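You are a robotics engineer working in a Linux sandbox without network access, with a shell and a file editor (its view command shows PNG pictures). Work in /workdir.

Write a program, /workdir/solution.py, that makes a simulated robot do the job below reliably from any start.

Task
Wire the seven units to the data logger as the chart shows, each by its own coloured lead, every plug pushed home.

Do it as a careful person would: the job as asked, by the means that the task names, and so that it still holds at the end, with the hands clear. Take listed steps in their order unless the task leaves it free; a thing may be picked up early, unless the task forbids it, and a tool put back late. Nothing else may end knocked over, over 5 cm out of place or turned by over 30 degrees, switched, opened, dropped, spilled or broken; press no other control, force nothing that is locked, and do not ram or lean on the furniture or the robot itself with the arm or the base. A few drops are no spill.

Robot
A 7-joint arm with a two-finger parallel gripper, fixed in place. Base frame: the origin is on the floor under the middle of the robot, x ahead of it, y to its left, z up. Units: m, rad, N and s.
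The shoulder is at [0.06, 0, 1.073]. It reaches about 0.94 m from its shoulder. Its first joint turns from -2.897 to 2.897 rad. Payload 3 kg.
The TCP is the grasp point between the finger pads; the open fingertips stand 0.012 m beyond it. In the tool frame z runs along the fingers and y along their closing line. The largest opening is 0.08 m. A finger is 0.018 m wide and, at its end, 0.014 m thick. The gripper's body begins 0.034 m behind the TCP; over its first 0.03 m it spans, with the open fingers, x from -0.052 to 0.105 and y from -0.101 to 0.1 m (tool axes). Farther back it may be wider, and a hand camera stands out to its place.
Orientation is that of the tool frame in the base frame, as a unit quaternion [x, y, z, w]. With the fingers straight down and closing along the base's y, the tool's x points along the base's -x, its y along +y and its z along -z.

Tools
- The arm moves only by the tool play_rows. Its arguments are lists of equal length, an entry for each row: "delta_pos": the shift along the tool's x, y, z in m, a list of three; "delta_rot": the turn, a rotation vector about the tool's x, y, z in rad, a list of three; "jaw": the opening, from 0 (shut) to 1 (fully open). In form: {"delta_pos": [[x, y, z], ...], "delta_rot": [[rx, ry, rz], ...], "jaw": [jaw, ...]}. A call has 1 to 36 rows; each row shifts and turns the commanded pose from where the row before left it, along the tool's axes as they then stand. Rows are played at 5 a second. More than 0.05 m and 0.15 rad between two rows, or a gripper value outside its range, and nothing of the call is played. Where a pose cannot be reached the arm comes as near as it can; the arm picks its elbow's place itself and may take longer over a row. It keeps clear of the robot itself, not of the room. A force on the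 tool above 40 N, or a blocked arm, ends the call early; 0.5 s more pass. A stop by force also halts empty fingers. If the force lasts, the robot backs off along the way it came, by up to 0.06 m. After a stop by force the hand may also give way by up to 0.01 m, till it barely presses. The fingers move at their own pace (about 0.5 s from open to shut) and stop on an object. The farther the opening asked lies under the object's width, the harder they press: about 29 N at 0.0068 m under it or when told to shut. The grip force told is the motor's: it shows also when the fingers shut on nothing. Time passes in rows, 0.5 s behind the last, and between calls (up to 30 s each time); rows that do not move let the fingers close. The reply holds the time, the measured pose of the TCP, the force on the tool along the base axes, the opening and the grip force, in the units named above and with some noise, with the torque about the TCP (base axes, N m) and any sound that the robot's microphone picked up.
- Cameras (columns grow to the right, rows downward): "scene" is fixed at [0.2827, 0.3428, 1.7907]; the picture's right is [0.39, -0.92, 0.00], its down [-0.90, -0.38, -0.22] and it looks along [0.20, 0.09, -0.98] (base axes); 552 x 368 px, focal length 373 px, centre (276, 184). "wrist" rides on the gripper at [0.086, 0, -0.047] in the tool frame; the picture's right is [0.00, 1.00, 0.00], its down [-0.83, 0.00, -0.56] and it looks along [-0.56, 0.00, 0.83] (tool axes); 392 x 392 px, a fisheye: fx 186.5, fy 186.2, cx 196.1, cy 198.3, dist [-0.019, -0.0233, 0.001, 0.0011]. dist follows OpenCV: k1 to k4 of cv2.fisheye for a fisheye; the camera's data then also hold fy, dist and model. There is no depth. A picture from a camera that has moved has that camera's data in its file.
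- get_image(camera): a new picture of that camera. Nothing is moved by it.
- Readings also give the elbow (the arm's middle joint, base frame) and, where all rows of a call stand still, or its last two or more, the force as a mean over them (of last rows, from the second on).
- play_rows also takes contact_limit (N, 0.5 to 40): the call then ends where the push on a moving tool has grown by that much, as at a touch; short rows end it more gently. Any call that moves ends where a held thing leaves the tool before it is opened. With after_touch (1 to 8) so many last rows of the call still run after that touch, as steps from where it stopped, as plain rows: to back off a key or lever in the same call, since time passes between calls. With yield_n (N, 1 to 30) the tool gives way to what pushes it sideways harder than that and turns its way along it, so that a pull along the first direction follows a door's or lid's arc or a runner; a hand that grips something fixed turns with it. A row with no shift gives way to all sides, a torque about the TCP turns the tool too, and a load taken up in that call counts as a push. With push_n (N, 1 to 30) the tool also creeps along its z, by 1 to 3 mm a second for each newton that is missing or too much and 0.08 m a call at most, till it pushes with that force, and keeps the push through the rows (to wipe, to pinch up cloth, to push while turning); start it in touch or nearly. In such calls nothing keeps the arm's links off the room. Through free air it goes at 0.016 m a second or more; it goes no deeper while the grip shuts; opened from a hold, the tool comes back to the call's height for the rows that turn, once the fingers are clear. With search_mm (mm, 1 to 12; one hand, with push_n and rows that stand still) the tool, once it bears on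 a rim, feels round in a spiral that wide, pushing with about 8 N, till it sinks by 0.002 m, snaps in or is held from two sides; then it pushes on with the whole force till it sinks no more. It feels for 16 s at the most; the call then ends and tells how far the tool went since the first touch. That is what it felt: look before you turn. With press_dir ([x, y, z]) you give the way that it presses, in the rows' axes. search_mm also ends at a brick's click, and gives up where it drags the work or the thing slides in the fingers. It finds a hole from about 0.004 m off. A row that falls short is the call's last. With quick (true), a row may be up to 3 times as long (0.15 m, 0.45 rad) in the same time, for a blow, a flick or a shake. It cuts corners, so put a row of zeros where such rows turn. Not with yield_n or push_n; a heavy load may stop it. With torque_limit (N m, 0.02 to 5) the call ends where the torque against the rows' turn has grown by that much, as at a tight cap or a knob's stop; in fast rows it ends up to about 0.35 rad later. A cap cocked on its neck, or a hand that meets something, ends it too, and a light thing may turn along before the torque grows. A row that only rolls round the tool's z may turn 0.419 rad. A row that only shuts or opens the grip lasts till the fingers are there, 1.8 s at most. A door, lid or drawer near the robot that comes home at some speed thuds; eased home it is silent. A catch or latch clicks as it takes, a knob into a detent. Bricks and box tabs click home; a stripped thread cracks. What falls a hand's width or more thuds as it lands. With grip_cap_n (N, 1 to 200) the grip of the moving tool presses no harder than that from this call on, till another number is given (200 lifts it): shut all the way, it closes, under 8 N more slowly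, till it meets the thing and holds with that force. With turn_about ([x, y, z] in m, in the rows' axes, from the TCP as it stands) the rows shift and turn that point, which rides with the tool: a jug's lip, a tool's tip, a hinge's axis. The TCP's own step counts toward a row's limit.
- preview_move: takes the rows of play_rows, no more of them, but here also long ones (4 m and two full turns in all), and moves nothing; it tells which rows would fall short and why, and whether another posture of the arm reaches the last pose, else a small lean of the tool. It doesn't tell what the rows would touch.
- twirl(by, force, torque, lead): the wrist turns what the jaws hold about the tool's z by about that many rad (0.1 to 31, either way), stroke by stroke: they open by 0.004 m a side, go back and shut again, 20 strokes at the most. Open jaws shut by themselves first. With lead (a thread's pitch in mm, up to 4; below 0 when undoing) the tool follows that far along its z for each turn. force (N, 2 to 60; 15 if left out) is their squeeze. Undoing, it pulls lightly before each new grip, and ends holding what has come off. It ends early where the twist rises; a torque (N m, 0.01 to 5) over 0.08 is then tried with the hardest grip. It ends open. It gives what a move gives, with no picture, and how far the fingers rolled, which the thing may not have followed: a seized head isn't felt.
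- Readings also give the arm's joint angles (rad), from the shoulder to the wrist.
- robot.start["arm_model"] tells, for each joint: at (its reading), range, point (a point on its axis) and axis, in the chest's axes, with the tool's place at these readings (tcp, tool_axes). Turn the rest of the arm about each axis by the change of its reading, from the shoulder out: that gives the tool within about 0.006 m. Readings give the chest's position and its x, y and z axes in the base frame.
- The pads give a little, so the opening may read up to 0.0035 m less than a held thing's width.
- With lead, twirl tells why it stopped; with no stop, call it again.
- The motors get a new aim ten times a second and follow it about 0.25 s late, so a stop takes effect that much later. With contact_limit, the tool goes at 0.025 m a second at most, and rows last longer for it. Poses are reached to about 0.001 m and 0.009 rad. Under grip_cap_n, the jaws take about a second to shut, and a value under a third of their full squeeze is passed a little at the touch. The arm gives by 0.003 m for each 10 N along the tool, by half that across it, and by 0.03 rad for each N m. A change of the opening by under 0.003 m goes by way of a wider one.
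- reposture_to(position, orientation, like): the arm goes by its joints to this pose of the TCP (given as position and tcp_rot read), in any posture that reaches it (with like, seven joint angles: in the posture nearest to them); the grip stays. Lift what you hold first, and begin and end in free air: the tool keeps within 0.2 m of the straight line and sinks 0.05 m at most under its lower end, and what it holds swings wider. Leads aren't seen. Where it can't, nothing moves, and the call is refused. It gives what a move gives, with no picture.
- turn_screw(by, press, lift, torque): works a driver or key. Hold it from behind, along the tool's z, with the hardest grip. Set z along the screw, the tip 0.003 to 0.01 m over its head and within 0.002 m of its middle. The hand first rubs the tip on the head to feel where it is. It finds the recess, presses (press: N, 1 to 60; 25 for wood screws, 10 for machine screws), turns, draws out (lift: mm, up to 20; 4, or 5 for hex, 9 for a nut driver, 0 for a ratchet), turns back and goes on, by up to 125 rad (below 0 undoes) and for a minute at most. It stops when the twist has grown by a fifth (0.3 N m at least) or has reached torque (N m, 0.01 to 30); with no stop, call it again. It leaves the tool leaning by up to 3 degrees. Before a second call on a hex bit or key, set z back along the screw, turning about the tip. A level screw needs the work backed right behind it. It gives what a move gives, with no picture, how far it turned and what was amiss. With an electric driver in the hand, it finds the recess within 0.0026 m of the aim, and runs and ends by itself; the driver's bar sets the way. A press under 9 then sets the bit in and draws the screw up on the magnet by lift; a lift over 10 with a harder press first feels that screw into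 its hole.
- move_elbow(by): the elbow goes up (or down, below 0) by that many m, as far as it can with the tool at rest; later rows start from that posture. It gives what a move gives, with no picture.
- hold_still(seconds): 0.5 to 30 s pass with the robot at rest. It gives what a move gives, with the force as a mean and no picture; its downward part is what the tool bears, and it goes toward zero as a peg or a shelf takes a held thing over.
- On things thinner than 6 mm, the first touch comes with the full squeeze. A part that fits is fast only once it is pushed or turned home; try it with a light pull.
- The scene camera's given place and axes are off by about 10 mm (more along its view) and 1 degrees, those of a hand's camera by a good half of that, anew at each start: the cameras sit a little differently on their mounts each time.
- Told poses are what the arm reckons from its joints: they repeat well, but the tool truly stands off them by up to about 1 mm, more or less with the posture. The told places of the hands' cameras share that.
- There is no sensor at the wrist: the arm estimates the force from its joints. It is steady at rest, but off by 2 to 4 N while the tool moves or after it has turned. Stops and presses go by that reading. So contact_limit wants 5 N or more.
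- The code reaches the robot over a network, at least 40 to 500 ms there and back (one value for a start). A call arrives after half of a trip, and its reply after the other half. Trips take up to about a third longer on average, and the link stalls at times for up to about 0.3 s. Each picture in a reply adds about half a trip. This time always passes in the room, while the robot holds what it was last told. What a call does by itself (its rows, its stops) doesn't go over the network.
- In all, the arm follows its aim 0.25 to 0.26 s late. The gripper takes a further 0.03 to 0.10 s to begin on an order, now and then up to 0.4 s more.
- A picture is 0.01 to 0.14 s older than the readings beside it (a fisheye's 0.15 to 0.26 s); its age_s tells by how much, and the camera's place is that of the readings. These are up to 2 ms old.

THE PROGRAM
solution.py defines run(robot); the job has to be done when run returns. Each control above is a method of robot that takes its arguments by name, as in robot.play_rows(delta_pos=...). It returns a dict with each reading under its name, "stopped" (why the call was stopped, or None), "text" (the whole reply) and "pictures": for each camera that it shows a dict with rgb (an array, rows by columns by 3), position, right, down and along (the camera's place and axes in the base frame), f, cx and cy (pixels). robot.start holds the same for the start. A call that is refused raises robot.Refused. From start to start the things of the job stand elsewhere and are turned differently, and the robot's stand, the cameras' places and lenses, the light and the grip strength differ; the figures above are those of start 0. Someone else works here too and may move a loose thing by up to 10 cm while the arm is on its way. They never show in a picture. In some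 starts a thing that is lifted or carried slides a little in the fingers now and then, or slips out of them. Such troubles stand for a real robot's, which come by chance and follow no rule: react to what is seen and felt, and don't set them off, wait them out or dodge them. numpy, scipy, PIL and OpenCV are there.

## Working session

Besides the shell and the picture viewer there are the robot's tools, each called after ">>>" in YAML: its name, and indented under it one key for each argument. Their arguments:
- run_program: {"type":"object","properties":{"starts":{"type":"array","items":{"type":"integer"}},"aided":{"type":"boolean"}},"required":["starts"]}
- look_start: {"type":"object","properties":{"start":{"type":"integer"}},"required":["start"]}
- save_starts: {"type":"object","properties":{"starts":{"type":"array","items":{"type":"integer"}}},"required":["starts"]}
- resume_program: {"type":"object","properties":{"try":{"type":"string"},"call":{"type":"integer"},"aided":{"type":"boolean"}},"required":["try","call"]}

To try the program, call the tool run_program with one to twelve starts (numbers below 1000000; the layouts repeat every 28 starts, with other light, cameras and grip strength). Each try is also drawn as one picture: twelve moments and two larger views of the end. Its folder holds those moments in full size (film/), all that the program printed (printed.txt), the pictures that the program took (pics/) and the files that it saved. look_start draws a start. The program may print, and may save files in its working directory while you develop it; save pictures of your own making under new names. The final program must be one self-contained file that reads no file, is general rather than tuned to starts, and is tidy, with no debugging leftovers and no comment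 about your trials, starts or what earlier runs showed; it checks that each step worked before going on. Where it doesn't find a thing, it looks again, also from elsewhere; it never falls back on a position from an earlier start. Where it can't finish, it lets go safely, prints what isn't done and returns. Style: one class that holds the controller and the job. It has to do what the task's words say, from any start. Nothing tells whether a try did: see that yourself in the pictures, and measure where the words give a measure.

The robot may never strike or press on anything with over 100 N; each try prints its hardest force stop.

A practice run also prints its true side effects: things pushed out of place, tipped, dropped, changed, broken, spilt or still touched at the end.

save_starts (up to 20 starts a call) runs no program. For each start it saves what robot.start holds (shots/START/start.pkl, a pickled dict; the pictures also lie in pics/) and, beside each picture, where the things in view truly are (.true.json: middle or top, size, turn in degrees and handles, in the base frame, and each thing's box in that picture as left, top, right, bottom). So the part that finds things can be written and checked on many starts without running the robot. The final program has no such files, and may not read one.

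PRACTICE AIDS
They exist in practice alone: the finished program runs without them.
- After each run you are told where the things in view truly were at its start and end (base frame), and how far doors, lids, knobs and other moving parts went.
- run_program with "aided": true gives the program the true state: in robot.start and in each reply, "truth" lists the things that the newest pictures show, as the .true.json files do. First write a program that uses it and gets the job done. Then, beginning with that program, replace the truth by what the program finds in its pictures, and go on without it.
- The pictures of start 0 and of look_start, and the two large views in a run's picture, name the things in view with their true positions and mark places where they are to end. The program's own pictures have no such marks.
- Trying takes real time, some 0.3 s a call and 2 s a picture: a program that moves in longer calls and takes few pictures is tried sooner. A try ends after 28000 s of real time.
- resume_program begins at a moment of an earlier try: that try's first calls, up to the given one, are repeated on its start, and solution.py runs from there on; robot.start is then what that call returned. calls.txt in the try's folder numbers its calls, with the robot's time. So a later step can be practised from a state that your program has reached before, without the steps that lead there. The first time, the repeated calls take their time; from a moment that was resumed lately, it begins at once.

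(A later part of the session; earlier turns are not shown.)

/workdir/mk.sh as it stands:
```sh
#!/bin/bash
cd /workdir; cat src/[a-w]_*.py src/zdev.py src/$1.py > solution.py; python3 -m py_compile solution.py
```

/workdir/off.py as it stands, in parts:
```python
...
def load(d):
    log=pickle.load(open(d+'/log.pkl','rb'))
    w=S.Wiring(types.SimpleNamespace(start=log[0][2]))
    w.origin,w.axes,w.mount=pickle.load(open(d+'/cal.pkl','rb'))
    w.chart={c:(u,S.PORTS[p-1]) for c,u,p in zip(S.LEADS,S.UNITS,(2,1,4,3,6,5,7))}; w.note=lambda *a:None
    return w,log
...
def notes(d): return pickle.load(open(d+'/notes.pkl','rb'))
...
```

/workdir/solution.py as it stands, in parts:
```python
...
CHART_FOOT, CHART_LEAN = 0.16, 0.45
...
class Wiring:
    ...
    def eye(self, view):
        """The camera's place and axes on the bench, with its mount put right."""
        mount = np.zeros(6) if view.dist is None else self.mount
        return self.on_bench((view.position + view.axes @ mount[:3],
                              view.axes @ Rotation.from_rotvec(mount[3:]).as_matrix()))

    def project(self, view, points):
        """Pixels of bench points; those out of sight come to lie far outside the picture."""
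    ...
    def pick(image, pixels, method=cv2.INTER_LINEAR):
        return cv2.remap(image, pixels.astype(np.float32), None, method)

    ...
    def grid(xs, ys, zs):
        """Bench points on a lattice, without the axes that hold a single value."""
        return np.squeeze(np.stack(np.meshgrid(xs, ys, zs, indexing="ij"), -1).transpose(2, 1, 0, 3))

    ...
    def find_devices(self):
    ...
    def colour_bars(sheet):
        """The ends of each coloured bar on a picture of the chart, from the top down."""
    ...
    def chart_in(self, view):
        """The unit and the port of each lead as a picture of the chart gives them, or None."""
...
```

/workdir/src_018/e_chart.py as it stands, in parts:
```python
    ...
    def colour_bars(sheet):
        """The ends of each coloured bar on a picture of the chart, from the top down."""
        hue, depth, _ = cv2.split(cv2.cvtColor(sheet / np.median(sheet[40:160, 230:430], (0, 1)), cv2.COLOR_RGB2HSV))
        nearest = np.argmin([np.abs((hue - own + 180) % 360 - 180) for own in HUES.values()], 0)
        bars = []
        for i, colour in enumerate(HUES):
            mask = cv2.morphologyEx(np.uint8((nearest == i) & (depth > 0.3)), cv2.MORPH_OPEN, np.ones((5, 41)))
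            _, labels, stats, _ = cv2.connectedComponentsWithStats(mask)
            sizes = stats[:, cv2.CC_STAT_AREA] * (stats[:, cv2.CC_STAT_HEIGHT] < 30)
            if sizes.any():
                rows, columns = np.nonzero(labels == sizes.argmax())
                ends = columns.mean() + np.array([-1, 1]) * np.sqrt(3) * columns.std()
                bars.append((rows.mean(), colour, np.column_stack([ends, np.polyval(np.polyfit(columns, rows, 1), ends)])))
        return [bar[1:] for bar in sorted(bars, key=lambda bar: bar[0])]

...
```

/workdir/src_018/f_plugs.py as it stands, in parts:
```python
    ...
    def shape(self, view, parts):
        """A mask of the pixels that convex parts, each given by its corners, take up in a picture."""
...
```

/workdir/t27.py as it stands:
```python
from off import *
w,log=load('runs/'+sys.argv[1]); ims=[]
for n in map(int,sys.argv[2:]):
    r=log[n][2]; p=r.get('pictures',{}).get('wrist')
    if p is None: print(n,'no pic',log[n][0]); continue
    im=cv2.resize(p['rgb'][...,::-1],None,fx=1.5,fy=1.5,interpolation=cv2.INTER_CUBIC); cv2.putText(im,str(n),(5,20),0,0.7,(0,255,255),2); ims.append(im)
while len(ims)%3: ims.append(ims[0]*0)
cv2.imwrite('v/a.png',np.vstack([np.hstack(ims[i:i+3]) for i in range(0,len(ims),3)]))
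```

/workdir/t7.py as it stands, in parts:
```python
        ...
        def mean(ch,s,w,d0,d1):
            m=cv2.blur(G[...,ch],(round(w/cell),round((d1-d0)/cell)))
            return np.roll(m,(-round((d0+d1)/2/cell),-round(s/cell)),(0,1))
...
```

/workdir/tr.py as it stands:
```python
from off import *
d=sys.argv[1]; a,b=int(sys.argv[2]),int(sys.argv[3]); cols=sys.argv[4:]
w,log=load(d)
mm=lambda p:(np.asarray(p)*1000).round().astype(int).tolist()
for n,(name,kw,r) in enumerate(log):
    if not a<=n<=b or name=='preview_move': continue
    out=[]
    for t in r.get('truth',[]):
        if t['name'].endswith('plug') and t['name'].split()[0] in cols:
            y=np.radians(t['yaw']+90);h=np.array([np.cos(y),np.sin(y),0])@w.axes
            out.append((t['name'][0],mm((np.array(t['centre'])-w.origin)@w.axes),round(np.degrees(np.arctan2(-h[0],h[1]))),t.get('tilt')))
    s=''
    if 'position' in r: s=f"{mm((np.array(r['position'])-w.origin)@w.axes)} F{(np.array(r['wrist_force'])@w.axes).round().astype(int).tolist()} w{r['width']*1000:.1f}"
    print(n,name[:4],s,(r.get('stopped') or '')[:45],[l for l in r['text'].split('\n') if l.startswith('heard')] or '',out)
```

View /workdir/v/a.png

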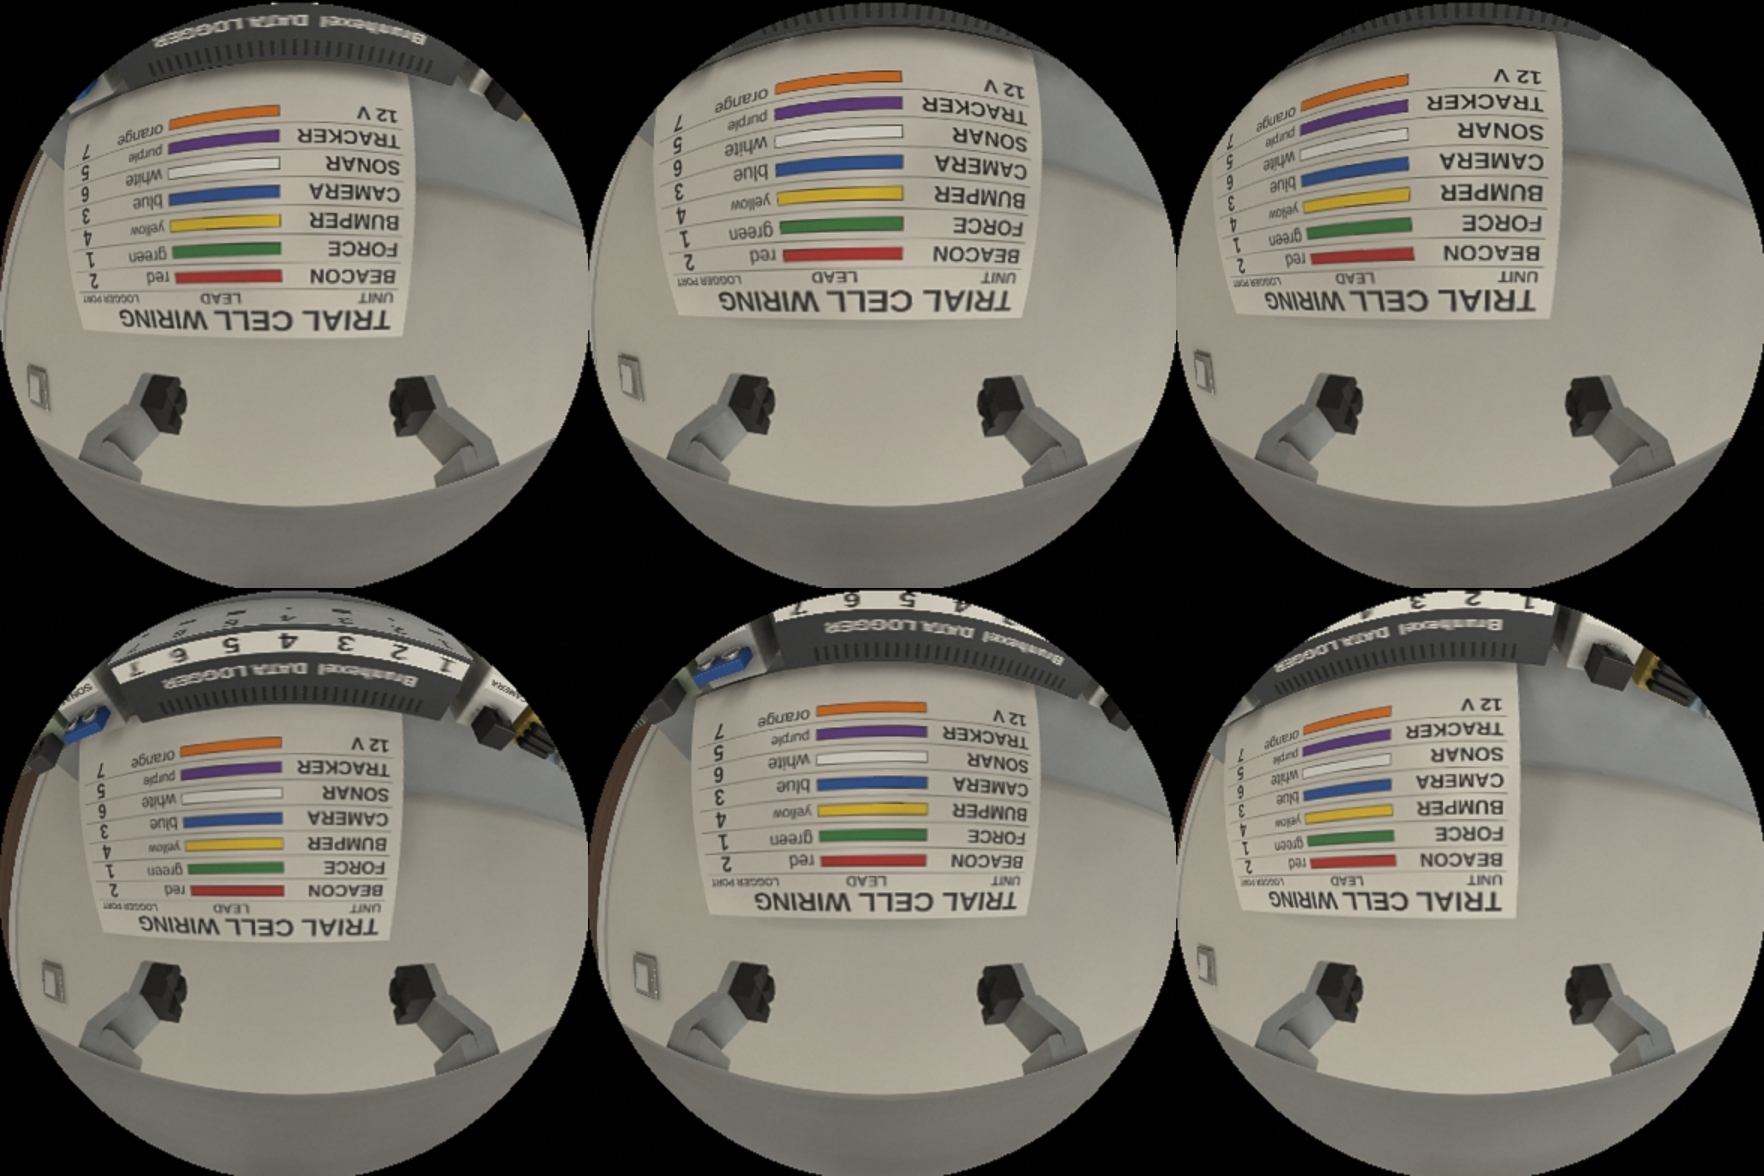

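```bash
cd /workdir && cat off.py && cat src/d_locate.py
```

```text
from geo import *
import solution as S, types, sys, time
def load(d):
    log=pickle.load(open(d+'/log.pkl','rb'))
    w=S.Wiring(types.SimpleNamespace(start=log[0][2]))
    w.origin,w.axes,w.mount=pickle.load(open(d+'/cal.pkl','rb'))
    w.chart={c:(u,S.PORTS[p-1]) for c,u,p in zip(S.LEADS,S.UNITS,(2,1,4,3,6,5,7))}; w.note=lambda *a:None
    return w,log
def hdg(axes): return np.degrees(np.arctan2(-axes[0,1],axes[1,1]))
def draw(w,v,plugs,sc=3,img=None):
    im=cv2.resize(np.clip(v.rgb[...,::-1] if img is None else img,0,255).astype(np.uint8),None,fx=sc,fy=sc,interpolation=cv2.INTER_CUBIC)
    for p in plugs:
        for part in w.plug_parts(p.colour)[1:3]:
            c=(w.project(v,p.centre+part@p.axes.T)+0.5)*sc-0.5
            cv2.polylines(im,[(cv2.convexHull(c.astype(np.float32))*16).astype(np.int32)],True,(255,255,0),1,cv2.LINE_AA,4)
    return im
COL={'red':(0,0,255),'green':(0,200,0),'yellow':(0,255,255),'blue':(255,80,0),'white':(255,255,255),'purple':(200,0,160),'orange':(0,128,255)}
def maskimg(w,v): return sum(m[...,None]*np.array(COL[c],np.float32) for c,m in w.lead_masks(v).items())
mm=lambda p:(np.asarray(p)*1000).round(1).tolist()
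def notes(d): return pickle.load(open(d+'/notes.pkl','rb'))
def P(t): return S.Plug(*t)
def truth(w,r,colour,near):
    best=None
    for t in r.get('truth',[]):
        if t['name']==colour+' plug':
            c=(np.array(t['centre'])-w.origin)@w.axes
            if np.linalg.norm(c-near)<0.02: best=(c,t)
    return best
    # ---------------------------------------------------------------- finding the devices

    def row_guesses(self, view):
        """Likely bench frames (origin, angle), by the colours of the devices' tops."""
        cell, span = 0.005, 1.15
        line = np.arange(-span, span, cell)
        level = (self.grid(line, line, USUAL_TABLE_Z + HOUSING_Z) - self.origin) @ self.axes
        flat = self.pick(view.rgb, self.project(view, level)) + 1
        seen = flat.sum(2) > 12
        if not seen.any():
            return []
        red, green, blue = np.moveaxis(np.log(flat / np.median(flat[seen], 0) + 0.1), 2, 0)
        looks = np.dstack([green, np.minimum(red, green) - blue, blue - red, green - (red + blue) / 2])
        looks = np.clip(looks * seen[..., None], [-1, -0.2, -0.3, -0.2], [0.5, 0.8, 0.4, 0.2])
        looks = looks.astype(np.float32)

        def patch(image, x, width, near, far):
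            mean = cv2.blur(image, (round(width / cell), round((far - near) / cell)))
            return np.roll(mean, (-round((near + far) / 2 / cell), -round(x / cell)), (0, 1))

        found = []
        for degrees in range(-180, 180, 2):
            spin = cv2.getRotationMatrix2D((span / cell, span / cell), degrees, 1)
            light, *tints = cv2.split(cv2.warpAffine(looks, spin, looks.shape[:2]))
            score = sum(np.tanh((patch(light, x, 0.08, 0.003, 0.022) - patch(light, x, 0.08, 0.03, 0.075)) / 0.8)
                        for x in (-0.09, 0, 0.09))
            for tint, unit, strength in zip(tints, (2, 1, 5), (0.3, 0.15, 0.05)):
                own = patch(tint, UNITS[unit].x, 0.06, -0.02, 0.07)
                score += np.tanh((own - np.maximum(np.roll(own, 15, 1), np.roll(own, -15, 1))) / strength)
            score[(line < 0.45) | (line > 0.95)] = 0
            score[:, np.abs(line) > 0.45] = 0
            row, column = np.unravel_index(score.argmax(), score.shape)
            axes = Rotation.from_euler("z", degrees, degrees=True).as_matrix()
            found.append((score[row, column], axes @ [line[column], line[row], USUAL_TABLE_Z], axes))
        guesses = []
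        for score, origin, axes in sorted(found, key=lambda guess: -guess[0]):
            if score > 2.8 and all(np.linalg.norm(origin - other) > 0.08 for other, _ in guesses):
                guesses.append((origin, axes))
        return guesses[:2]

    def mouth_scores(self, view, kind, xs, zs):
        """How much each point of the front faces looks like the mouth of such a socket."""
        cell = xs[1] - xs[0]
        face = self.pick(view.rgb.mean(2), self.project(view, self.grid(xs, 0.0, zs)), cv2.INTER_CUBIC)
        half = [int((size / 2 + 0.0025) / cell) for size in kind.mouth]
        x, z = np.meshgrid(*(np.arange(-n, n + 1) * cell for n in half))
        if kind.round:
            outside = np.hypot(x, z) - kind.mouth[0] / 2
        else:
            outside = np.maximum(np.abs(x) - kind.mouth[0] / 2, np.abs(z) - kind.mouth[1] / 2)
        face = cv2.copyMakeBorder(face, half[1], half[1], half[0], half[0], cv2.BORDER_REPLICATE)
        scores = cv2.matchTemplate(face, np.tanh(outside / 0.0008).astype(np.float32), cv2.TM_CCOEFF_NORMED)
        return scores * (cv2.blur(face, (3, 3)) > 3)[half[1]:-half[1], half[0]:-half[0]]

    def find_mouth(self, view, socket, near, reach):
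        """The middle of a socket's mouth on the front face, sought round (x, z), or None."""
        cell = 0.0004
        line = np.arange(-round((reach + 0.01) / cell), round((reach + 0.01) / cell) + 1) * cell
        scores = self.mouth_scores(view, socket.kind, near[0] + line, near[1] + line)
        within = np.hypot(*np.meshgrid(line, line)) < reach
        row, column = np.unravel_index(np.where(within, scores, -2).argmax(), scores.shape)
        if scores[row, column] < max(0.8, scores[row - 1:row + 2, column - 1:column + 2].max()):
            return None
        fine = [cell * (c - a) / (2 * (2 * b - a - c) + 1e-9)
                for a, b, c in (scores[row, column - 1:column + 2], scores[row - 1:row + 2, column])]
        return np.array([near[0] + line[column] + fine[0], 0, near[1] + line[row] + fine[1]])

    def sight_sockets(self, view, reach):
        """(view, socket, pixel) of the near sockets, matched as one pattern up to reach from its place."""
        eye = self.eye(view)[0]
        near = [s for s in UNITS + PORTS if abs(s.x - eye[0]) < 0.16]
        cell = 0.0005
        xs = eye[0] + np.arange(-0.25, 0.25, cell)
        zs = SOCKET_Z + np.arange(-reach - 0.01, reach + 0.01, cell)
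        maps = {kind: cv2.dilate(self.mouth_scores(view, kind, xs, zs), np.ones((5, 5)))
                for kind in {s.kind for s in near}}
        count, best = int(2 * reach / cell), (0, None)
        for stretch, slope in product(np.linspace(-5, 5, 21) * reach, np.linspace(-0.045, 0.045, 7)):
            spots = [np.array([s.x + stretch * (s.x - eye[0]), SOCKET_Z + slope * (s.x - eye[0])]) for s in near]
            starts = [np.round((spot - reach - [xs[0], zs[0]]) / cell).astype(int) for spot in spots]
            total = sum(np.maximum(maps[s.kind][j:j + count, i:i + count] - 0.5, 0)
                        for s, (i, j) in zip(near, starts))
            if total.max() > best[0]:
                shift = np.array(np.unravel_index(total.argmax(), total.shape))[::-1] * cell - reach
                best = total.max(), [spot + shift for spot in spots]
        mouths = [(s, self.find_mouth(view, s, spot, 0.003)) for s, spot in zip(near, best[1] or [])]
        return [(view, s, self.project(view, mouth)) for s, mouth in mouths if mouth is not None]

    def adjust(self, guess, height_spread=0.01):
        """Fit the bench frame and the camera's mount to the sighted sockets; gives the usual miss in pixels."""
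        spread = np.array([0.03, 0.03, height_spread, 0.05] + [0.006] * 3 + [0.01] * 3)

        def misses(units):
            change = units * spread
            self.origin = guess[0] + change[:3]
            self.axes = guess[1] @ Rotation.from_rotvec(change[3] * UP).as_matrix()
            self.mount = change[4:]
            off = [self.project(view, [s.x, 0, SOCKET_Z]) - pixel for view, s, pixel in self.sights]
            return np.r_[np.clip(np.ravel(off), -50, 50) / 0.4, units]

        fit = least_squares(misses, np.zeros(10), loss="soft_l1", f_scale=2)
        return 0.4 * np.median(np.abs(misses(fit.x)[:-10]))

    def calibrate(self, guess):
        """From a rough bench frame to a fine one, and to the camera's true mount."""
        (self.origin, self.axes), self.mount = guess, np.zeros(6)
        self.travel([0, -0.14, 0.26], self.hand(0, 0.15), clear=0.26, jaw=0.08, rest=1)
        closer = [g for g in self.row_guesses(self.look()) if np.linalg.norm(g[0] - guess[0]) < 0.15]
        self.origin, self.axes = guess = closer[0] if closer else guess
        self.sights = []
        for x, y, z, heading, tilt in ((0, -0.10, 0.12, 0, 0.25), (0, -0.06, 0.10, 0.6, 0.3),
                                       (0, -0.06, 0.13, 0, 0.65), (0, -0.06, 0.10, -0.6, 0.3),
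                                       (0, -0.07, 0.13, 0, -0.1), (0.21, -0.09, 0.10, 0, 0.25),
                                       (-0.3, -0.08, 0.10, 0, 0.25)):
            self.travel([x, y, z], self.hand(heading, tilt), clear=0.09, rest=2)
            self.sights += self.sight_sockets(self.look(), 0.012 if self.sights else 0.03)
            if len(self.sights) < 5 or self.adjust(guess) > 0.8:
                raise self.Failed("the sockets are not where the devices seemed to stand")
        if len(self.sights) < 25:
            raise self.Failed("too few sockets were seen")

    def feel_table(self, scene):
        """Touch the table where no lead lies, and fit the bench frame to the height that is felt."""
        room = cv2.distanceTransform(np.uint8(np.max(list(scene.cover.values()), 0) < 0.3), cv2.DIST_L2, 3)
        spots = self.grid(np.arange(-0.3, 0.25, 0.004), np.arange(-0.2, -0.06, 0.004), 0.0)
        rooms = np.minimum(self.pick(room, self.cells(spots)), 35) - 20 * np.abs(spots[..., 0])
        for _ in range(3):
            spot = spots[np.unravel_index(rooms.argmax(), rooms.shape)]
            rooms[np.linalg.norm(spots - spot, axis=2) < 0.05] = -np.inf
            self.travel(spot + 0.05 * UP, self.hand(0, 0), jaw=0)
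            self.move((spot + (FINGERTIP + 0.007) * UP, None, 0.008), rest=1)
            touched = not self.move((spot + (FINGERTIP - 0.012) * UP, None, 0.001), contact_limit=7)
            height = self.measured_place()[2] - FINGERTIP
            self.note("touch", spot, height)
            self.move((spot + 0.05 * UP, None, 0.02))
            if touched and -0.007 < height < 0.002:
                self.adjust((self.origin + height * UP, self.axes), 0.0001)
                return

    def outlooks(self):
        """Pictures in which to seek the devices: the scene's, then the hand's from all round."""
        yield self.view(self.robot.start["pictures"]["scene"])
        for bearing in (0.5, -0.2, 1.2, -0.9):
            self.origin, self.axes = np.array([0.0, 0.0, USUAL_TABLE_Z]), np.eye(3)
            heading = bearing - np.pi / 2
            self.travel(0.45 * self.forward(heading) + 0.38 * UP, self.hand(heading, 0), clear=0.3, rest=1)
            yield self.look()
            yield self.look("scene")

    def find_devices(self):
        for view in self.outlooks():
            for guess in self.row_guesses(view):
                try:
                    return self.calibrate(guess)
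                except self.Failed as why:
                    print(why)
        raise self.Failed("the logger and the units were not found")
```

```bash
cd /workdir && cat > t35.py <<'EOF'
from off import *
from solution import *
d='runs/030_start22'
log=pickle.load(open(d+'/log.pkl','rb'))
w=S.Wiring(types.SimpleNamespace(start=log[0][2])); w.note=lambda *a:None
print([(i,l[0]) for i,l in enumerate(log) if l[0]=='get_image'])
pics=[i for i,l in enumerate(log) if l[0]=='get_image']
it=iter(pics)
w.travel=lambda *a,**k:None; w.reaches=lambda *a:True
w.look=lambda camera='wrist': w.view(log[next(it)][2]['pictures']['wrist'])
w.find_devices(); print(w.origin,w.mount)
pickle.dump((w.origin,w.axes,w.mount),open(d+'/cal.pkl','wb'))
ims=[]
for i in it:
    view=w.view(log[i][2]['pictures']['wrist'])
    board = w.grid(np.arange(-0.33, 0.27, 0.001), 0.0, np.arange(0.27, -0.04, -0.001))
    board[..., 1] = CHART_FOOT + CHART_LEAN * board[..., 2]
    sheet = w.pick(view.rgb, w.project(view, board), cv2.INTER_CUBIC).clip(1, 255)
    bars=w.colour_bars(sheet); print(i,[(c,e.round().tolist()) for c,e in bars], w.chart_in(view) is not None)
    ims.append(sheet[...,::-1].astype(np.uint8))
cv2.imwrite('v/a.png',np.vstack([np.hstack(ims[:3]),np.hstack(ims[3:])]))
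EOF
python3 t35.py
```

```text
[(2, 'get_image'), (4, 'get_image'), (6, 'get_image'), (8, 'get_image'), (10, 'get_image'), (12, 'get_image'), (14, 'get_image'), (16, 'get_image'), (19, 'get_image'), (22, 'get_image'), (25, 'get_image'), (28, 'get_image'), (31, 'get_image'), (34, 'get_image')]
[0.61896257 0.34183589 0.7412057 ] [ 0.00349206  0.00429376 -0.00027396  0.00579591  0.0002288  -0.00159965]
19 [('red', [[338.0, 68.0], [455.0, 68.0]]), ('green', [[339.0, 95.0], [454.0, 94.0]]), ('yellow', [[339.0, 121.0], [460.0, 120.0]]), ('blue', [[342.0, 148.0], [460.0, 147.0]]), ('purple', [[342.0, 204.0], [464.0, 203.0]]), ('orange', [[342.0, 233.0], [467.0, 232.0]])] False
22 [('red', [[337.0, 68.0], [454.0, 68.0]]), ('green', [[339.0, 94.0], [456.0, 94.0]]), ('yellow', [[338.0, 121.0], [459.0, 120.0]]), ('blue', [[339.0, 148.0], [461.0, 147.0]]), ('purple', [[339.0, 205.0], [462.0, 204.0]]), ('orange', [[339.0, 234.0], [465.0, 233.0]])] False
25 [('red', [[339.0, 68.0], [457.0, 67.0]]), ('green', [[344.0, 94.0], [459.0, 93.0]]), ('yellow', [[343.0, 121.0], [463.0, 120.0]]), ('blue', [[345.0, 148.0], [465.0, 147.0]]), ('purple', [[346.0, 205.0], [468.0, 204.0]]), ('orange', [[347.0, 234.0], [472.0, 233.0]])] False
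28 [('red', [[339.0, 67.0], [456.0, 67.0]]), ('green', [[339.0, 93.0], [454.0, 92.0]]), ('yellow', [[340.0, 119.0], [459.0, 118.0]]), ('blue', [[340.0, 146.0], [459.0, 145.0]]), ('purple', [[343.0, 201.0], [462.0, 200.0]]), ('orange', [[342.0, 229.0], [465.0, 227.0]])] False
31 [('red', [[336.0, 68.0], [453.0, 68.0]]), ('green', [[338.0, 94.0], [454.0, 94.0]]), ('yellow', [[337.0, 121.0], [458.0, 120.0]]), ('blue', [[337.0, 148.0], [456.0, 147.0]]), ('purple', [[336.0, 204.0], [457.0, 202.0]]), ('orange', [[337.0, 233.0], [461.0, 231.0]])] True
34 [('red', [[342.0, 68.0], [457.0, 68.0]]), ('green', [[344.0, 94.0], [458.0, 94.0]]), ('yellow', [[343.0, 121.0], [462.0, 120.0]]), ('blue', [[346.0, 148.0], [463.0, 147.0]]), ('purple', [[349.0, 204.0], [467.0, 202.0]]), ('orange', [[349.0, 232.0], [472.0, 231.0]])] False
```

View /workdir/v/a.png

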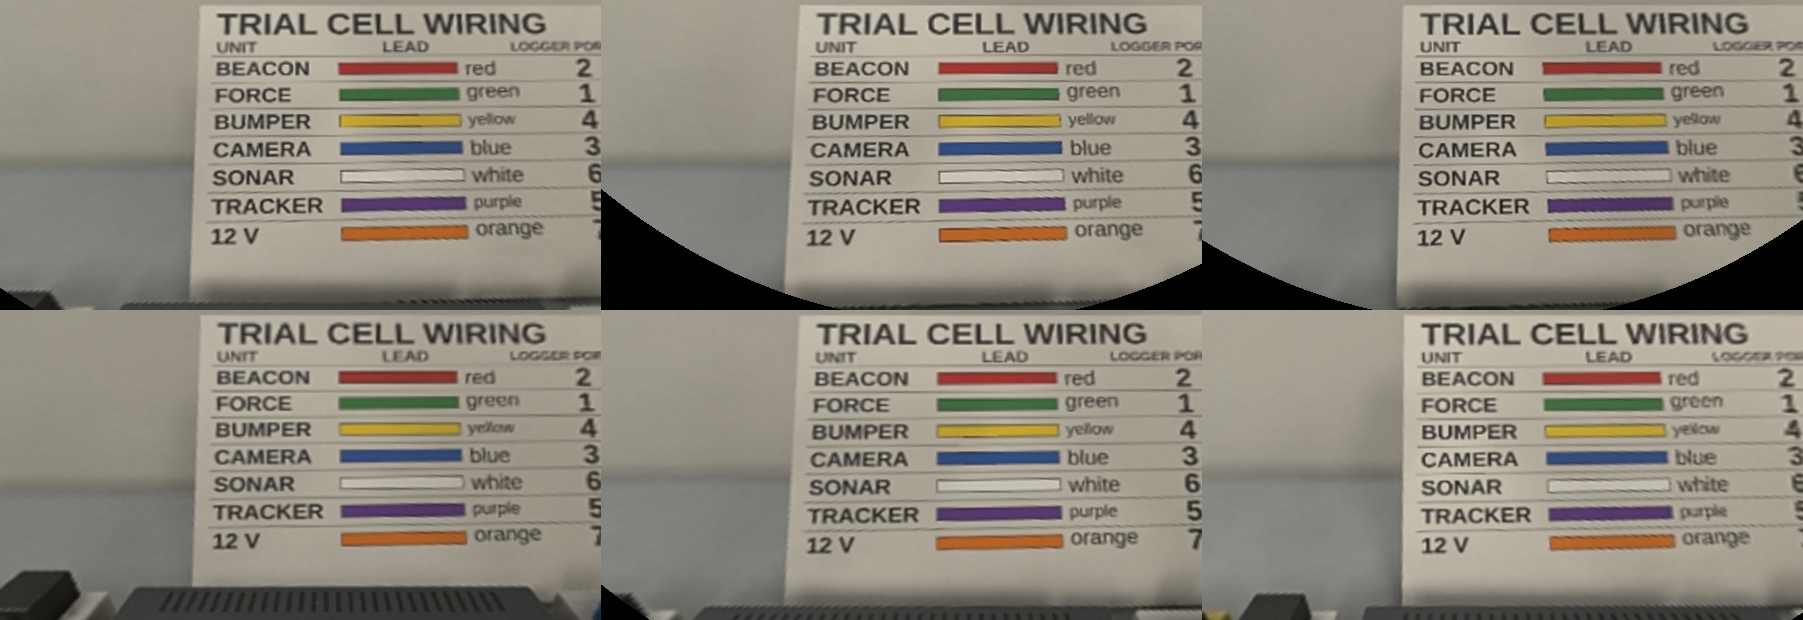

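```bash
cd /workdir && sed -i 's/np.arange(-0.33, 0.27, 0.001), 0.0, np.arange(0.27/np.arange(-0.38, 0.38, 0.001), 0.0, np.arange(0.27/; s/sheet\[40:160, 230:430\]/sheet[40:160, 280:480]/' src/e_chart.py && ./mk.sh x2 && cat > t36.py <<'EOF'
from off import *
from solution import *
import glob,os
from multiprocessing import Pool
def one(d):
    w,log=load(d)
    want=w.chart; out=[]
    for i,l in enumerate(log[:45]):
        if l[0]=='get_image' and 'wrist' in l[2]['pictures']:
            v=w.view(l[2]['pictures']['wrist'])
            e,ax=w.eye(v)
            if e[2]>0.235 and ax[1,2]>0.9:
                board = w.grid(np.arange(-0.38, 0.38, 0.001), 0.0, np.arange(0.27, -0.04, -0.001))
                board[..., 1] = CHART_FOOT + CHART_LEAN * board[..., 2]
                sheet = w.pick(v.rgb, w.project(v, board), cv2.INTER_CUBIC).clip(1, 255)
                bars=w.colour_bars(sheet)
                c=w.chart_in(v); out.append((i,round(np.mean([b[1][:,0].mean() for b in bars])-380),'ok' if c==want else 'NONE' if c is None else 'WRONG'))
    return d,out
ds=[os.path.dirname(p) for p in sorted(glob.glob('runs/*/cal.pkl')) if int(p[5:8]) in (*range(8,19),30)]
with Pool(4) as p:
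    for d,o in p.imap(one,ds): print(d,o)
EOF
nproc; python3 t36.py
```

```text
2
runs/008_start1 []
runs/008_start10 []
runs/008_start14 []
runs/008_start17 []
runs/009_start0 []
runs/009_start17 []
runs/010_start17 []
runs/011_start0 []
runs/011_start17 []
runs/011_start3 []
runs/011_start8 []
runs/012_start1 []
runs/012_start17 []
runs/012_start2 []
runs/012_start3 []
runs/012_start4 []
runs/012_start5 []
runs/012_start6 []
runs/012_start7 []
runs/013_start7 [(30, -75, 'ok'), (33, -77, 'ok'), (36, -73, 'ok'), (39, -10, 'NONE'), (42, -78, 'ok')]
runs/014_start1 [(30, -42, 'ok'), (33, -43, 'ok'), (36, -41, 'ok'), (39, 18, 'NONE'), (42, -42, 'ok')]
runs/015_start4 [(30, -60, 'ok'), (33, -60, 'ok'), (36, -59, 'ok'), (39, 2, 'NONE'), (42, -60, 'ok')]
runs/016_start11 [(19, -97, 'ok'), (22, -98, 'NONE'), (25, -97, 'ok')]
runs/016_start29 [(19, -43, 'ok'), (22, -43, 'ok')]
runs/016_start33 [(19, -43, 'ok'), (22, -43, 'ok')]
runs/016_start34 [(19, -32, 'ok'), (22, -35, 'ok')]
runs/016_start35 [(19, -77, 'ok'), (22, -79, 'NONE'), (25, -74, 'ok')]
runs/016_start9 [(19, -72, 'ok'), (22, -74, 'ok')]
runs/017_start12 [(19, -56, 'ok'), (22, -58, 'NONE'), (25, -54, 'ok')]
runs/017_start13 [(19, -33, 'ok'), (22, -34, 'ok')]
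runs/017_start62 [(19, -32, 'ok'), (22, -35, 'ok')]
runs/018_start15 [(19, -60, 'ok'), (22, -60, 'ok')]
runs/018_start40 [(19, -55, 'ok'), (22, -58, 'ok')]
runs/018_start41 [(19, -32, 'ok'), (22, -34, 'ok')]
runs/030_start16 [(19, -86, 'ok'), (22, -88, 'NONE'), (25, -84, 'ok')]
runs/030_start18 [(19, -37, 'ok'), (22, -40, 'ok')]
runs/030_start19 [(19, -50, 'ok'), (22, -52, 'NONE'), (25, -47, 'ok')]
runs/030_start20 [(19, -67, 'ok'), (22, -66, 'ok')]
runs/030_start21 [(19, -118, 'ok'), (22, -120, 'NONE'), (25, -118, 'ok')]
runs/030_start22 [(19, 70, 'ok'), (22, 69, 'ok'), (25, 74, 'NONE'), (28, 112, 'NONE'), (31, 67, 'ok'), (34, 74, 'ok')]
```

```bash
cd /workdir && cat > t37.py <<'EOF'
from off import *
from solution import *
ims=[]
for d,i in [('030_start22',25),('030_start22',28),('030_start21',22),('016_start11',22),('015_start4',39),('030_start19',22)]:
    w,log=load('runs/'+d); v=w.view(log[i][2]['pictures']['wrist'])
    board = w.grid(np.arange(-0.38, 0.38, 0.001), 0.0, np.arange(0.27, -0.04, -0.001))
    board[..., 1] = CHART_FOOT + CHART_LEAN * board[..., 2]
    sheet = w.pick(v.rgb, w.project(v, board), cv2.INTER_CUBIC).clip(1, 255)
    im=np.ascontiguousarray(sheet[...,::-1].astype(np.uint8))
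    for c,e in w.colour_bars(sheet): cv2.line(im,*np.int32(e).tolist(),(255,255,0),1)
    ims.append(im)
cv2.imwrite('v/a.png',np.vstack([np.hstack(ims[i:i+2]) for i in (0,2,4)]))
EOF
python3 t37.py
```

```text
(no output)
```

View /workdir/v/a.png

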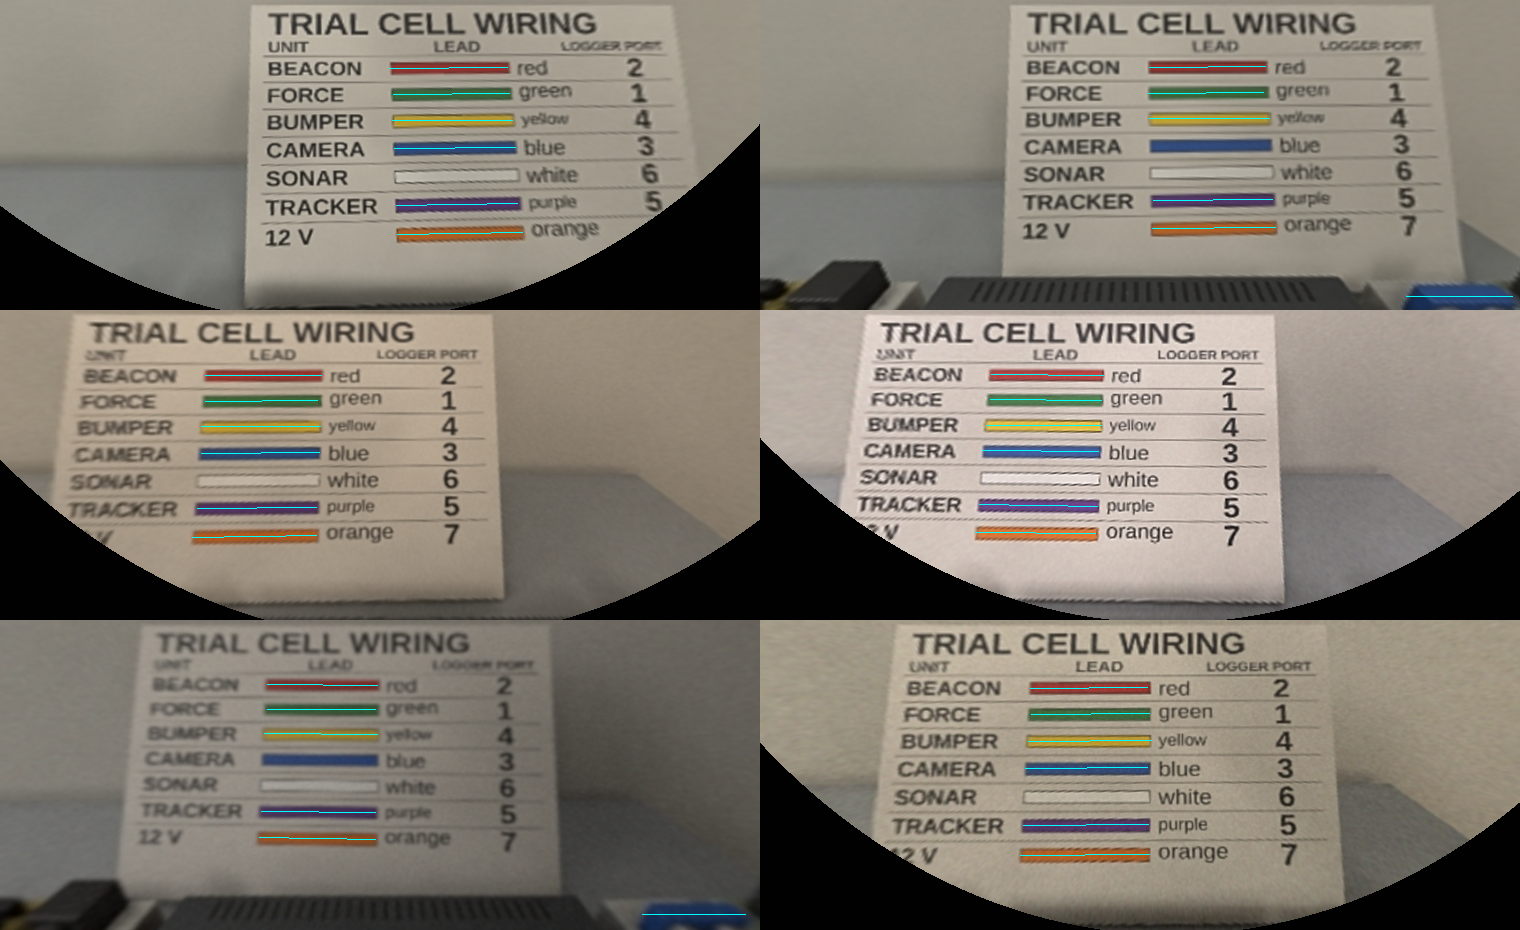

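```bash
cd /workdir && python3 - <<'EOF'
p='src/e_chart.py'; s=open(p).read()
s=s.replace("""            _, labels, stats, _ = cv2.connectedComponentsWithStats(mask)
            sizes = stats[:, cv2.CC_STAT_AREA] * (stats[:, cv2.CC_STAT_HEIGHT] < 30)
""","""            _, labels, stats, middles = cv2.connectedComponentsWithStats(mask)
            on_board = np.abs(middles[:, 0] - mask.shape[1] / 2) < 220
            sizes = stats[:, cv2.CC_STAT_AREA] * (stats[:, cv2.CC_STAT_HEIGHT] < 30) * on_board
""")
open(p,'w').write(s)
EOF
./mk.sh x2; python3 t36.py | tail -22; python3 tr.py runs/030_start16 266 285 white | cut -c1-260
```

```text
runs/012_start7 []
runs/013_start7 [(30, -75, 'ok'), (33, -77, 'ok'), (36, -73, 'ok'), (39, -75, 'ok'), (42, -78, 'ok')]
runs/014_start1 [(30, -42, 'ok'), (33, -43, 'ok'), (36, -41, 'ok'), (39, -41, 'ok'), (42, -42, 'ok')]
runs/015_start4 [(30, -60, 'ok'), (33, -60, 'ok'), (36, -59, 'ok'), (39, -60, 'ok'), (42, -60, 'ok')]
runs/016_start11 [(19, -97, 'ok'), (22, -98, 'NONE'), (25, -97, 'ok')]
runs/016_start29 [(19, -43, 'ok'), (22, -43, 'ok')]
runs/016_start33 [(19, -43, 'ok'), (22, -43, 'ok')]
runs/016_start34 [(19, -32, 'ok'), (22, -35, 'ok')]
runs/016_start35 [(19, -77, 'ok'), (22, -79, 'NONE'), (25, -74, 'ok')]
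runs/016_start9 [(19, -72, 'ok'), (22, -74, 'ok')]
runs/017_start12 [(19, -56, 'ok'), (22, -58, 'NONE'), (25, -54, 'ok')]
runs/017_start13 [(19, -33, 'ok'), (22, -34, 'ok')]
runs/017_start62 [(19, -32, 'ok'), (22, -35, 'ok')]
runs/018_start15 [(19, -60, 'ok'), (22, -60, 'ok')]
runs/018_start40 [(19, -55, 'ok'), (22, -58, 'ok')]
runs/018_start41 [(19, -32, 'ok'), (22, -34, 'ok')]
runs/030_start16 [(19, -86, 'ok'), (22, -88, 'NONE'), (25, -84, 'ok')]
runs/030_start18 [(19, -37, 'ok'), (22, -40, 'ok')]
runs/030_start19 [(19, -50, 'ok'), (22, -52, 'NONE'), (25, -47, 'ok')]
runs/030_start20 [(19, -67, 'ok'), (22, -66, 'ok')]
runs/030_start21 [(19, -118, 'ok'), (22, -120, 'NONE'), (25, -118, 'ok')]
runs/030_start22 [(19, 70, 'ok'), (22, 69, 'ok'), (25, 74, 'NONE'), (28, 70, 'ok'), (31, 67, 'ok'), (34, 74, 'ok')]
266 play [191, -65, 16] F[0, 2, 1] w35.0   [('w', [189, -62, 6], 29, 90), ('w', [76, -14, 40], 0, 89)]
267 play [191, -64, 16] F[-2, 1, 1] w17.5   [('w', [190, -60, 6], 11, 90), ('w', [76, -14, 40], 0, 89)]
268 play [188, -33, 50] F[0, -2, -1] w17.3   [('w', [189, -28, 41], -1, 90), ('w', [76, -14, 40], 0, 89)]
269 get_    [('w', [189, -28, 41], -1, 90), ('w', [76, -14, 40], 0, 89)]
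270 play [188, -29, 50] F[-3, 1, -1] w17.3   [('w', [188, -25, 40], -1, 90), ('w', [76, -14, 40], 0, 89)]
271 play [187, -25, 50] F[2, -1, 0] w17.3 stopped in row 8: the force on the tool chang  [('w', [188, -20, 40], 0, 90), ('w', [76, -14, 40], 0, 89)]
272 play [188, -27, 50] F[0, -1, -1] w17.3   [('w', [188, -22, 40], -1, 90), ('w', [76, -14, 40], 0, 89)]
273 play [187, -18, 50] F[4, -1, -2] w17.3 stopped in row 2: it sank and bears again, or ['heard: snap'] [('w', [188, -14, 40], -1, 89), ('w', [76, -14, 40], 0, 89)]
274 play [187, -18, 50] F[3, 0, -1] w17.3   [('w', [188, -14, 40], -1, 89), ('w', [76, -14, 40], 0, 89)]
275 play [187, -18, 50] F[1, 0, -1] w22.3   [('w', [188, -14, 40], -1, 89), ('w', [76, -14, 40], 0, 89)]
276 play [187, -30, 90] F[1, -1, -1] w22.3   [('w', [188, -14, 40], -1, 89), ('w', [76, -14, 40], 0, 89)]
278 play [-263, -74, 132] F[3, -1, -1] w79.8   [('w', [188, -14, 40], -1, 89), ('w', [76, -14, 40], 0, 89)]
279 get_    [('w', [188, -14, 40], -1, 89), ('w', [76, -14, 40], 0, 89)]
281 play [-211, -118, 145] F[2, -2, 3] w79.8   [('w', [188, -14, 40], -1, 89), ('w', [76, -14, 40], 0, 89)]
282 get_    [('w', [188, -14, 40], -1, 89), ('w', [76, -14, 40], 0, 89)]
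284 play [-312, -117, 145] F[2, 0, 1] w79.8   [('w', [188, -14, 40], -1, 89), ('w', [76, -14, 40], 0, 89)]
285 get_    [('w', [188, -14, 40], -1, 89), ('w', [76, -14, 40], 0, 89)]
```

```bash
cd /workdir && cat tr.py; python3 - <<'EOF'
import pickle
log=pickle.load(open('runs/030_start16/log.pkl','rb'))
N=pickle.load(open('runs/030_start16/notes.pkl','rb'))
print([(n[1],n[2][0],n[2][1][0]) for n in N if n[0]=='seat'])
o,a,m=pickle.load(open('runs/030_start16/cal.pkl','rb'))
import numpy as np
last=None
for i,l in enumerate(log):
    for t in l[2].get('truth',[]):
        if t['name']=='white plug':
            c=((np.array(t['centre'])-o)@a*1000).round(1)
            if abs(c[0]-187)<12 and c[1]>-25:
                k=(c.tolist(),t['yaw'],t.get('tilt'))
                if k!=last: print(i,k); last=k
EOF
```

```text
from off import *
d=sys.argv[1]; a,b=int(sys.argv[2]),int(sys.argv[3]); cols=sys.argv[4:]
w,log=load(d)
mm=lambda p:(np.asarray(p)*1000).round().astype(int).tolist()
for n,(name,kw,r) in enumerate(log):
    if not a<=n<=b or name=='preview_move': continue
    out=[]
    for t in r.get('truth',[]):
        if t['name'].endswith('plug') and t['name'].split()[0] in cols:
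            y=np.radians(t['yaw']+90);h=np.array([np.cos(y),np.sin(y),0])@w.axes
            out.append((t['name'][0],mm((np.array(t['centre'])-w.origin)@w.axes),round(np.degrees(np.arctan2(-h[0],h[1]))),t.get('tilt')))
    s=''
    if 'position' in r: s=f"{mm((np.array(r['position'])-w.origin)@w.axes)} F{(np.array(r['wrist_force'])@w.axes).round().astype(int).tolist()} w{r['width']*1000:.1f}"
    print(n,name[:4],s,(r.get('stopped') or '')[:45],[l for l in r['text'].split('\n') if l.startswith('heard')] or '',out)
[(732, 732, 'BEACON'), (732, 732, 'FORCE'), (735, 735, 'BUMPER'), (735, 735, 'CAMERA'), (738, 738, 'port 4'), (738, 738, 'port 3'), (738, 738, 'port 2'), (738, 738, 'port 1'), (741, 741, 'port 5'), (741, 741, 'port 6'), (741, 741, 'port 7'), (744, 744, 'TRACKER'), (744, 744, 'SONAR'), (744, 744, '12 V')]
270 ([188.5, -24.8, 39.9], -46.0, 90)
271 ([187.8, -19.8, 39.9], -45.0, 90)
272 ([188.5, -21.9, 39.9], -46.0, 90)
273 ([187.8, -14.2, 39.9], -46.0, 89)
454 ([187.8, -14.2, 39.9], -45.0, 89)
457 ([187.8, -14.2, 39.9], -46.0, 89)
509 ([187.1, -14.9, 39.9], -46.0, 89)
510 ([187.1, -14.9, 39.9], -46.0, 90)
661 ([187.8, -14.2, 39.9], -45.0, 91)
667 ([187.8, -14.2, 39.9], -46.0, 91)
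681 ([187.8, -14.2, 38.9], -45.0, 92)
682 ([189.2, -15.6, 36.9], -41.0, 98)
683 ([189.2, -15.6, 37.9], -39.0, 97)
684 ([190.6, -15.6, 37.9], -37.0, 96)
685 ([189.2, -15.6, 37.9], -39.0, 94)
700 ([189.9, -16.3, 36.9], -38.0, 97)
701 ([190.6, -15.6, 37.9], -36.0, 96)
702 ([191.3, -16.3, 37.9], -34.0, 96)
703 ([190.6, -15.6, 37.9], -36.0, 94)
718 ([190.6, -15.6, 37.9], -35.0, 96)
719 ([191.3, -16.3, 37.9], -34.0, 95)
720 ([190.6, -15.6, 37.9], -35.0, 95)
721 ([190.6, -15.6, 37.9], -36.0, 95)
724 ([189.9, -16.3, 37.9], -36.0, 95)
726 ([189.9, -16.3, 37.9], -36.0, 94)
```

```bash
cd /workdir && python3 tr.py runs/030_start16 676 727 white orange | grep -v get_ | cut -c1-260; python3 t27.py 030_start16 744 741 738; ls runs/030_start16/film
```

```text
678 play [145, -33, 81] F[-1, -1, 1] w59.6   [('w', [188, -14, 40], -1, 91), ('w', [76, -14, 40], 0, 90)]
680 play [145, -32, 71] F[-1, 0, 3] w29.4   [('w', [188, -14, 40], -1, 91), ('w', [76, -14, 40], 0, 90)]
681 play [145, -32, 33] F[0, 0, 3] w29.4   [('w', [188, -14, 39], 0, 92), ('w', [76, -14, 40], 0, 90)]
682 play [145, -33, 24] F[-1, -1, 0] w29.2 stopped in row 5: the force on the tool chang  [('w', [189, -16, 37], 4, 98), ('w', [76, -14, 40], 0, 90)]
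683 play [145, -32, 25] F[0, -2, 0] w29.2   [('w', [189, -16, 38], 6, 97), ('w', [76, -14, 40], 0, 90)]
684 play [145, -31, 26] F[-4, -2, 0] w33.8   [('w', [191, -16, 38], 8, 96), ('w', [76, -14, 40], 0, 90)]
685 play [145, -51, 90] F[0, 1, -2] w34.3   [('w', [189, -16, 38], 6, 94), ('w', [76, -14, 40], 0, 90)]
687 play [148, -52, 133] F[0, -2, -1] w79.8   [('w', [189, -16, 38], 6, 94), ('w', [76, -14, 40], 0, 90)]
690 play [200, -96, 146] F[0, -1, 1] w79.8   [('w', [189, -16, 38], 6, 94), ('w', [76, -14, 40], 0, 90)]
693 play [100, -95, 147] F[1, 0, 0] w79.8   [('w', [189, -16, 38], 6, 94), ('w', [76, -14, 40], 0, 90)]
696 play [145, -33, 81] F[0, 0, -2] w59.8   [('w', [189, -16, 38], 6, 94), ('w', [76, -14, 40], 0, 90)]
698 play [145, -32, 72] F[-1, -2, 0] w29.9   [('w', [189, -16, 38], 6, 94), ('w', [76, -14, 40], 0, 90)]
699 play [145, -32, 32] F[0, 0, -2] w29.9   [('w', [189, -16, 38], 6, 94), ('w', [76, -14, 40], 0, 90)]
700 play [144, -32, 22] F[0, -2, 3] w29.7 stopped in row 5: the force on the tool chang  [('w', [190, -16, 37], 7, 97), ('w', [76, -14, 40], 0, 91)]
701 play [145, -33, 23] F[-3, -3, 2] w29.4   [('w', [191, -16, 38], 9, 96), ('w', [76, -14, 40], 0, 91)]
702 play [144, -33, 23] F[-2, -2, 2] w33.6   [('w', [191, -16, 38], 11, 96), ('w', [76, -14, 40], 0, 91)]
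703 play [145, -52, 90] F[1, 1, 3] w34.3   [('w', [191, -16, 38], 9, 94), ('w', [76, -14, 40], 0, 91)]
705 play [148, -54, 133] F[0, -2, -1] w80.0   [('w', [191, -16, 38], 9, 94), ('w', [76, -14, 40], 0, 91)]
708 play [199, -98, 146] F[0, 0, 0] w80.0   [('w', [191, -16, 38], 9, 94), ('w', [76, -14, 40], 0, 91)]
711 play [100, -98, 146] F[2, -1, 0] w80.0   [('w', [191, -16, 38], 9, 94), ('w', [76, -14, 40], 0, 91)]
714 play [144, -34, 80] F[0, 1, 1] w60.0   [('w', [191, -16, 38], 9, 94), ('w', [76, -14, 40], 0, 91)]
716 play [145, -33, 71] F[3, 1, 1] w29.9   [('w', [191, -16, 38], 9, 94), ('w', [76, -14, 40], 0, 91)]
717 play [145, -33, 32] F[1, 0, 1] w29.9   [('w', [191, -16, 38], 9, 94), ('w', [76, -14, 40], 0, 91)]
718 play [145, -33, 20] F[-1, 0, 0] w29.9 stopped in row 5: the force on the tool chang  [('w', [191, -16, 38], 10, 96), ('w', [76, -14, 40], 0, 91)]
719 play [145, -33, 22] F[-3, 2, -1] w29.9   [('w', [191, -16, 38], 11, 95), ('w', [76, -14, 40], 0, 91)]
720 play [145, -33, 22] F[-2, 0, 0] w12.0   [('w', [191, -16, 38], 10, 95), ('w', [76, -14, 40], 0, 91)]
721 play [114, -33, 55] F[-1, -1, -1] w12.0   [('w', [191, -16, 38], 9, 95), ('w', [76, -14, 40], 0, 91)]
723 play [115, -28, 55] F[1, 1, -1] w12.0   [('w', [191, -16, 38], 9, 95), ('w', [76, -14, 40], 0, 91)]
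724 play [114, -19, 55] F[-3, 1, 0] w12.0 stopped in row 13: the force on the tool chan  [('w', [190, -16, 38], 9, 95), ('w', [76, -14, 40], 0, 91)]
725 play [114, -19, 55] F[-4, 1, -1] w12.0   [('w', [190, -16, 38], 9, 95), ('w', [76, -14, 40], 0, 91)]
726 play [114, -14, 55] F[-7, -19, 8] w12.0  ['heard: snap'] [('w', [190, -16, 38], 9, 94), ('w', [76, -14, 40], 0, 91)]
727 play [114, -14, 55] F[-6, -20, 8] w12.0   [('w', [190, -16, 38], 9, 94), ('w', [76, -14, 40], 0, 91)]
00_0s.png
01_37s.png
02_73s.png
03_110s.png
04_156s.png
05_221s.png
06_342s.png
07_470s.png
08_629s.png
09_739s.png
10_868s.png
11_968s.png
```

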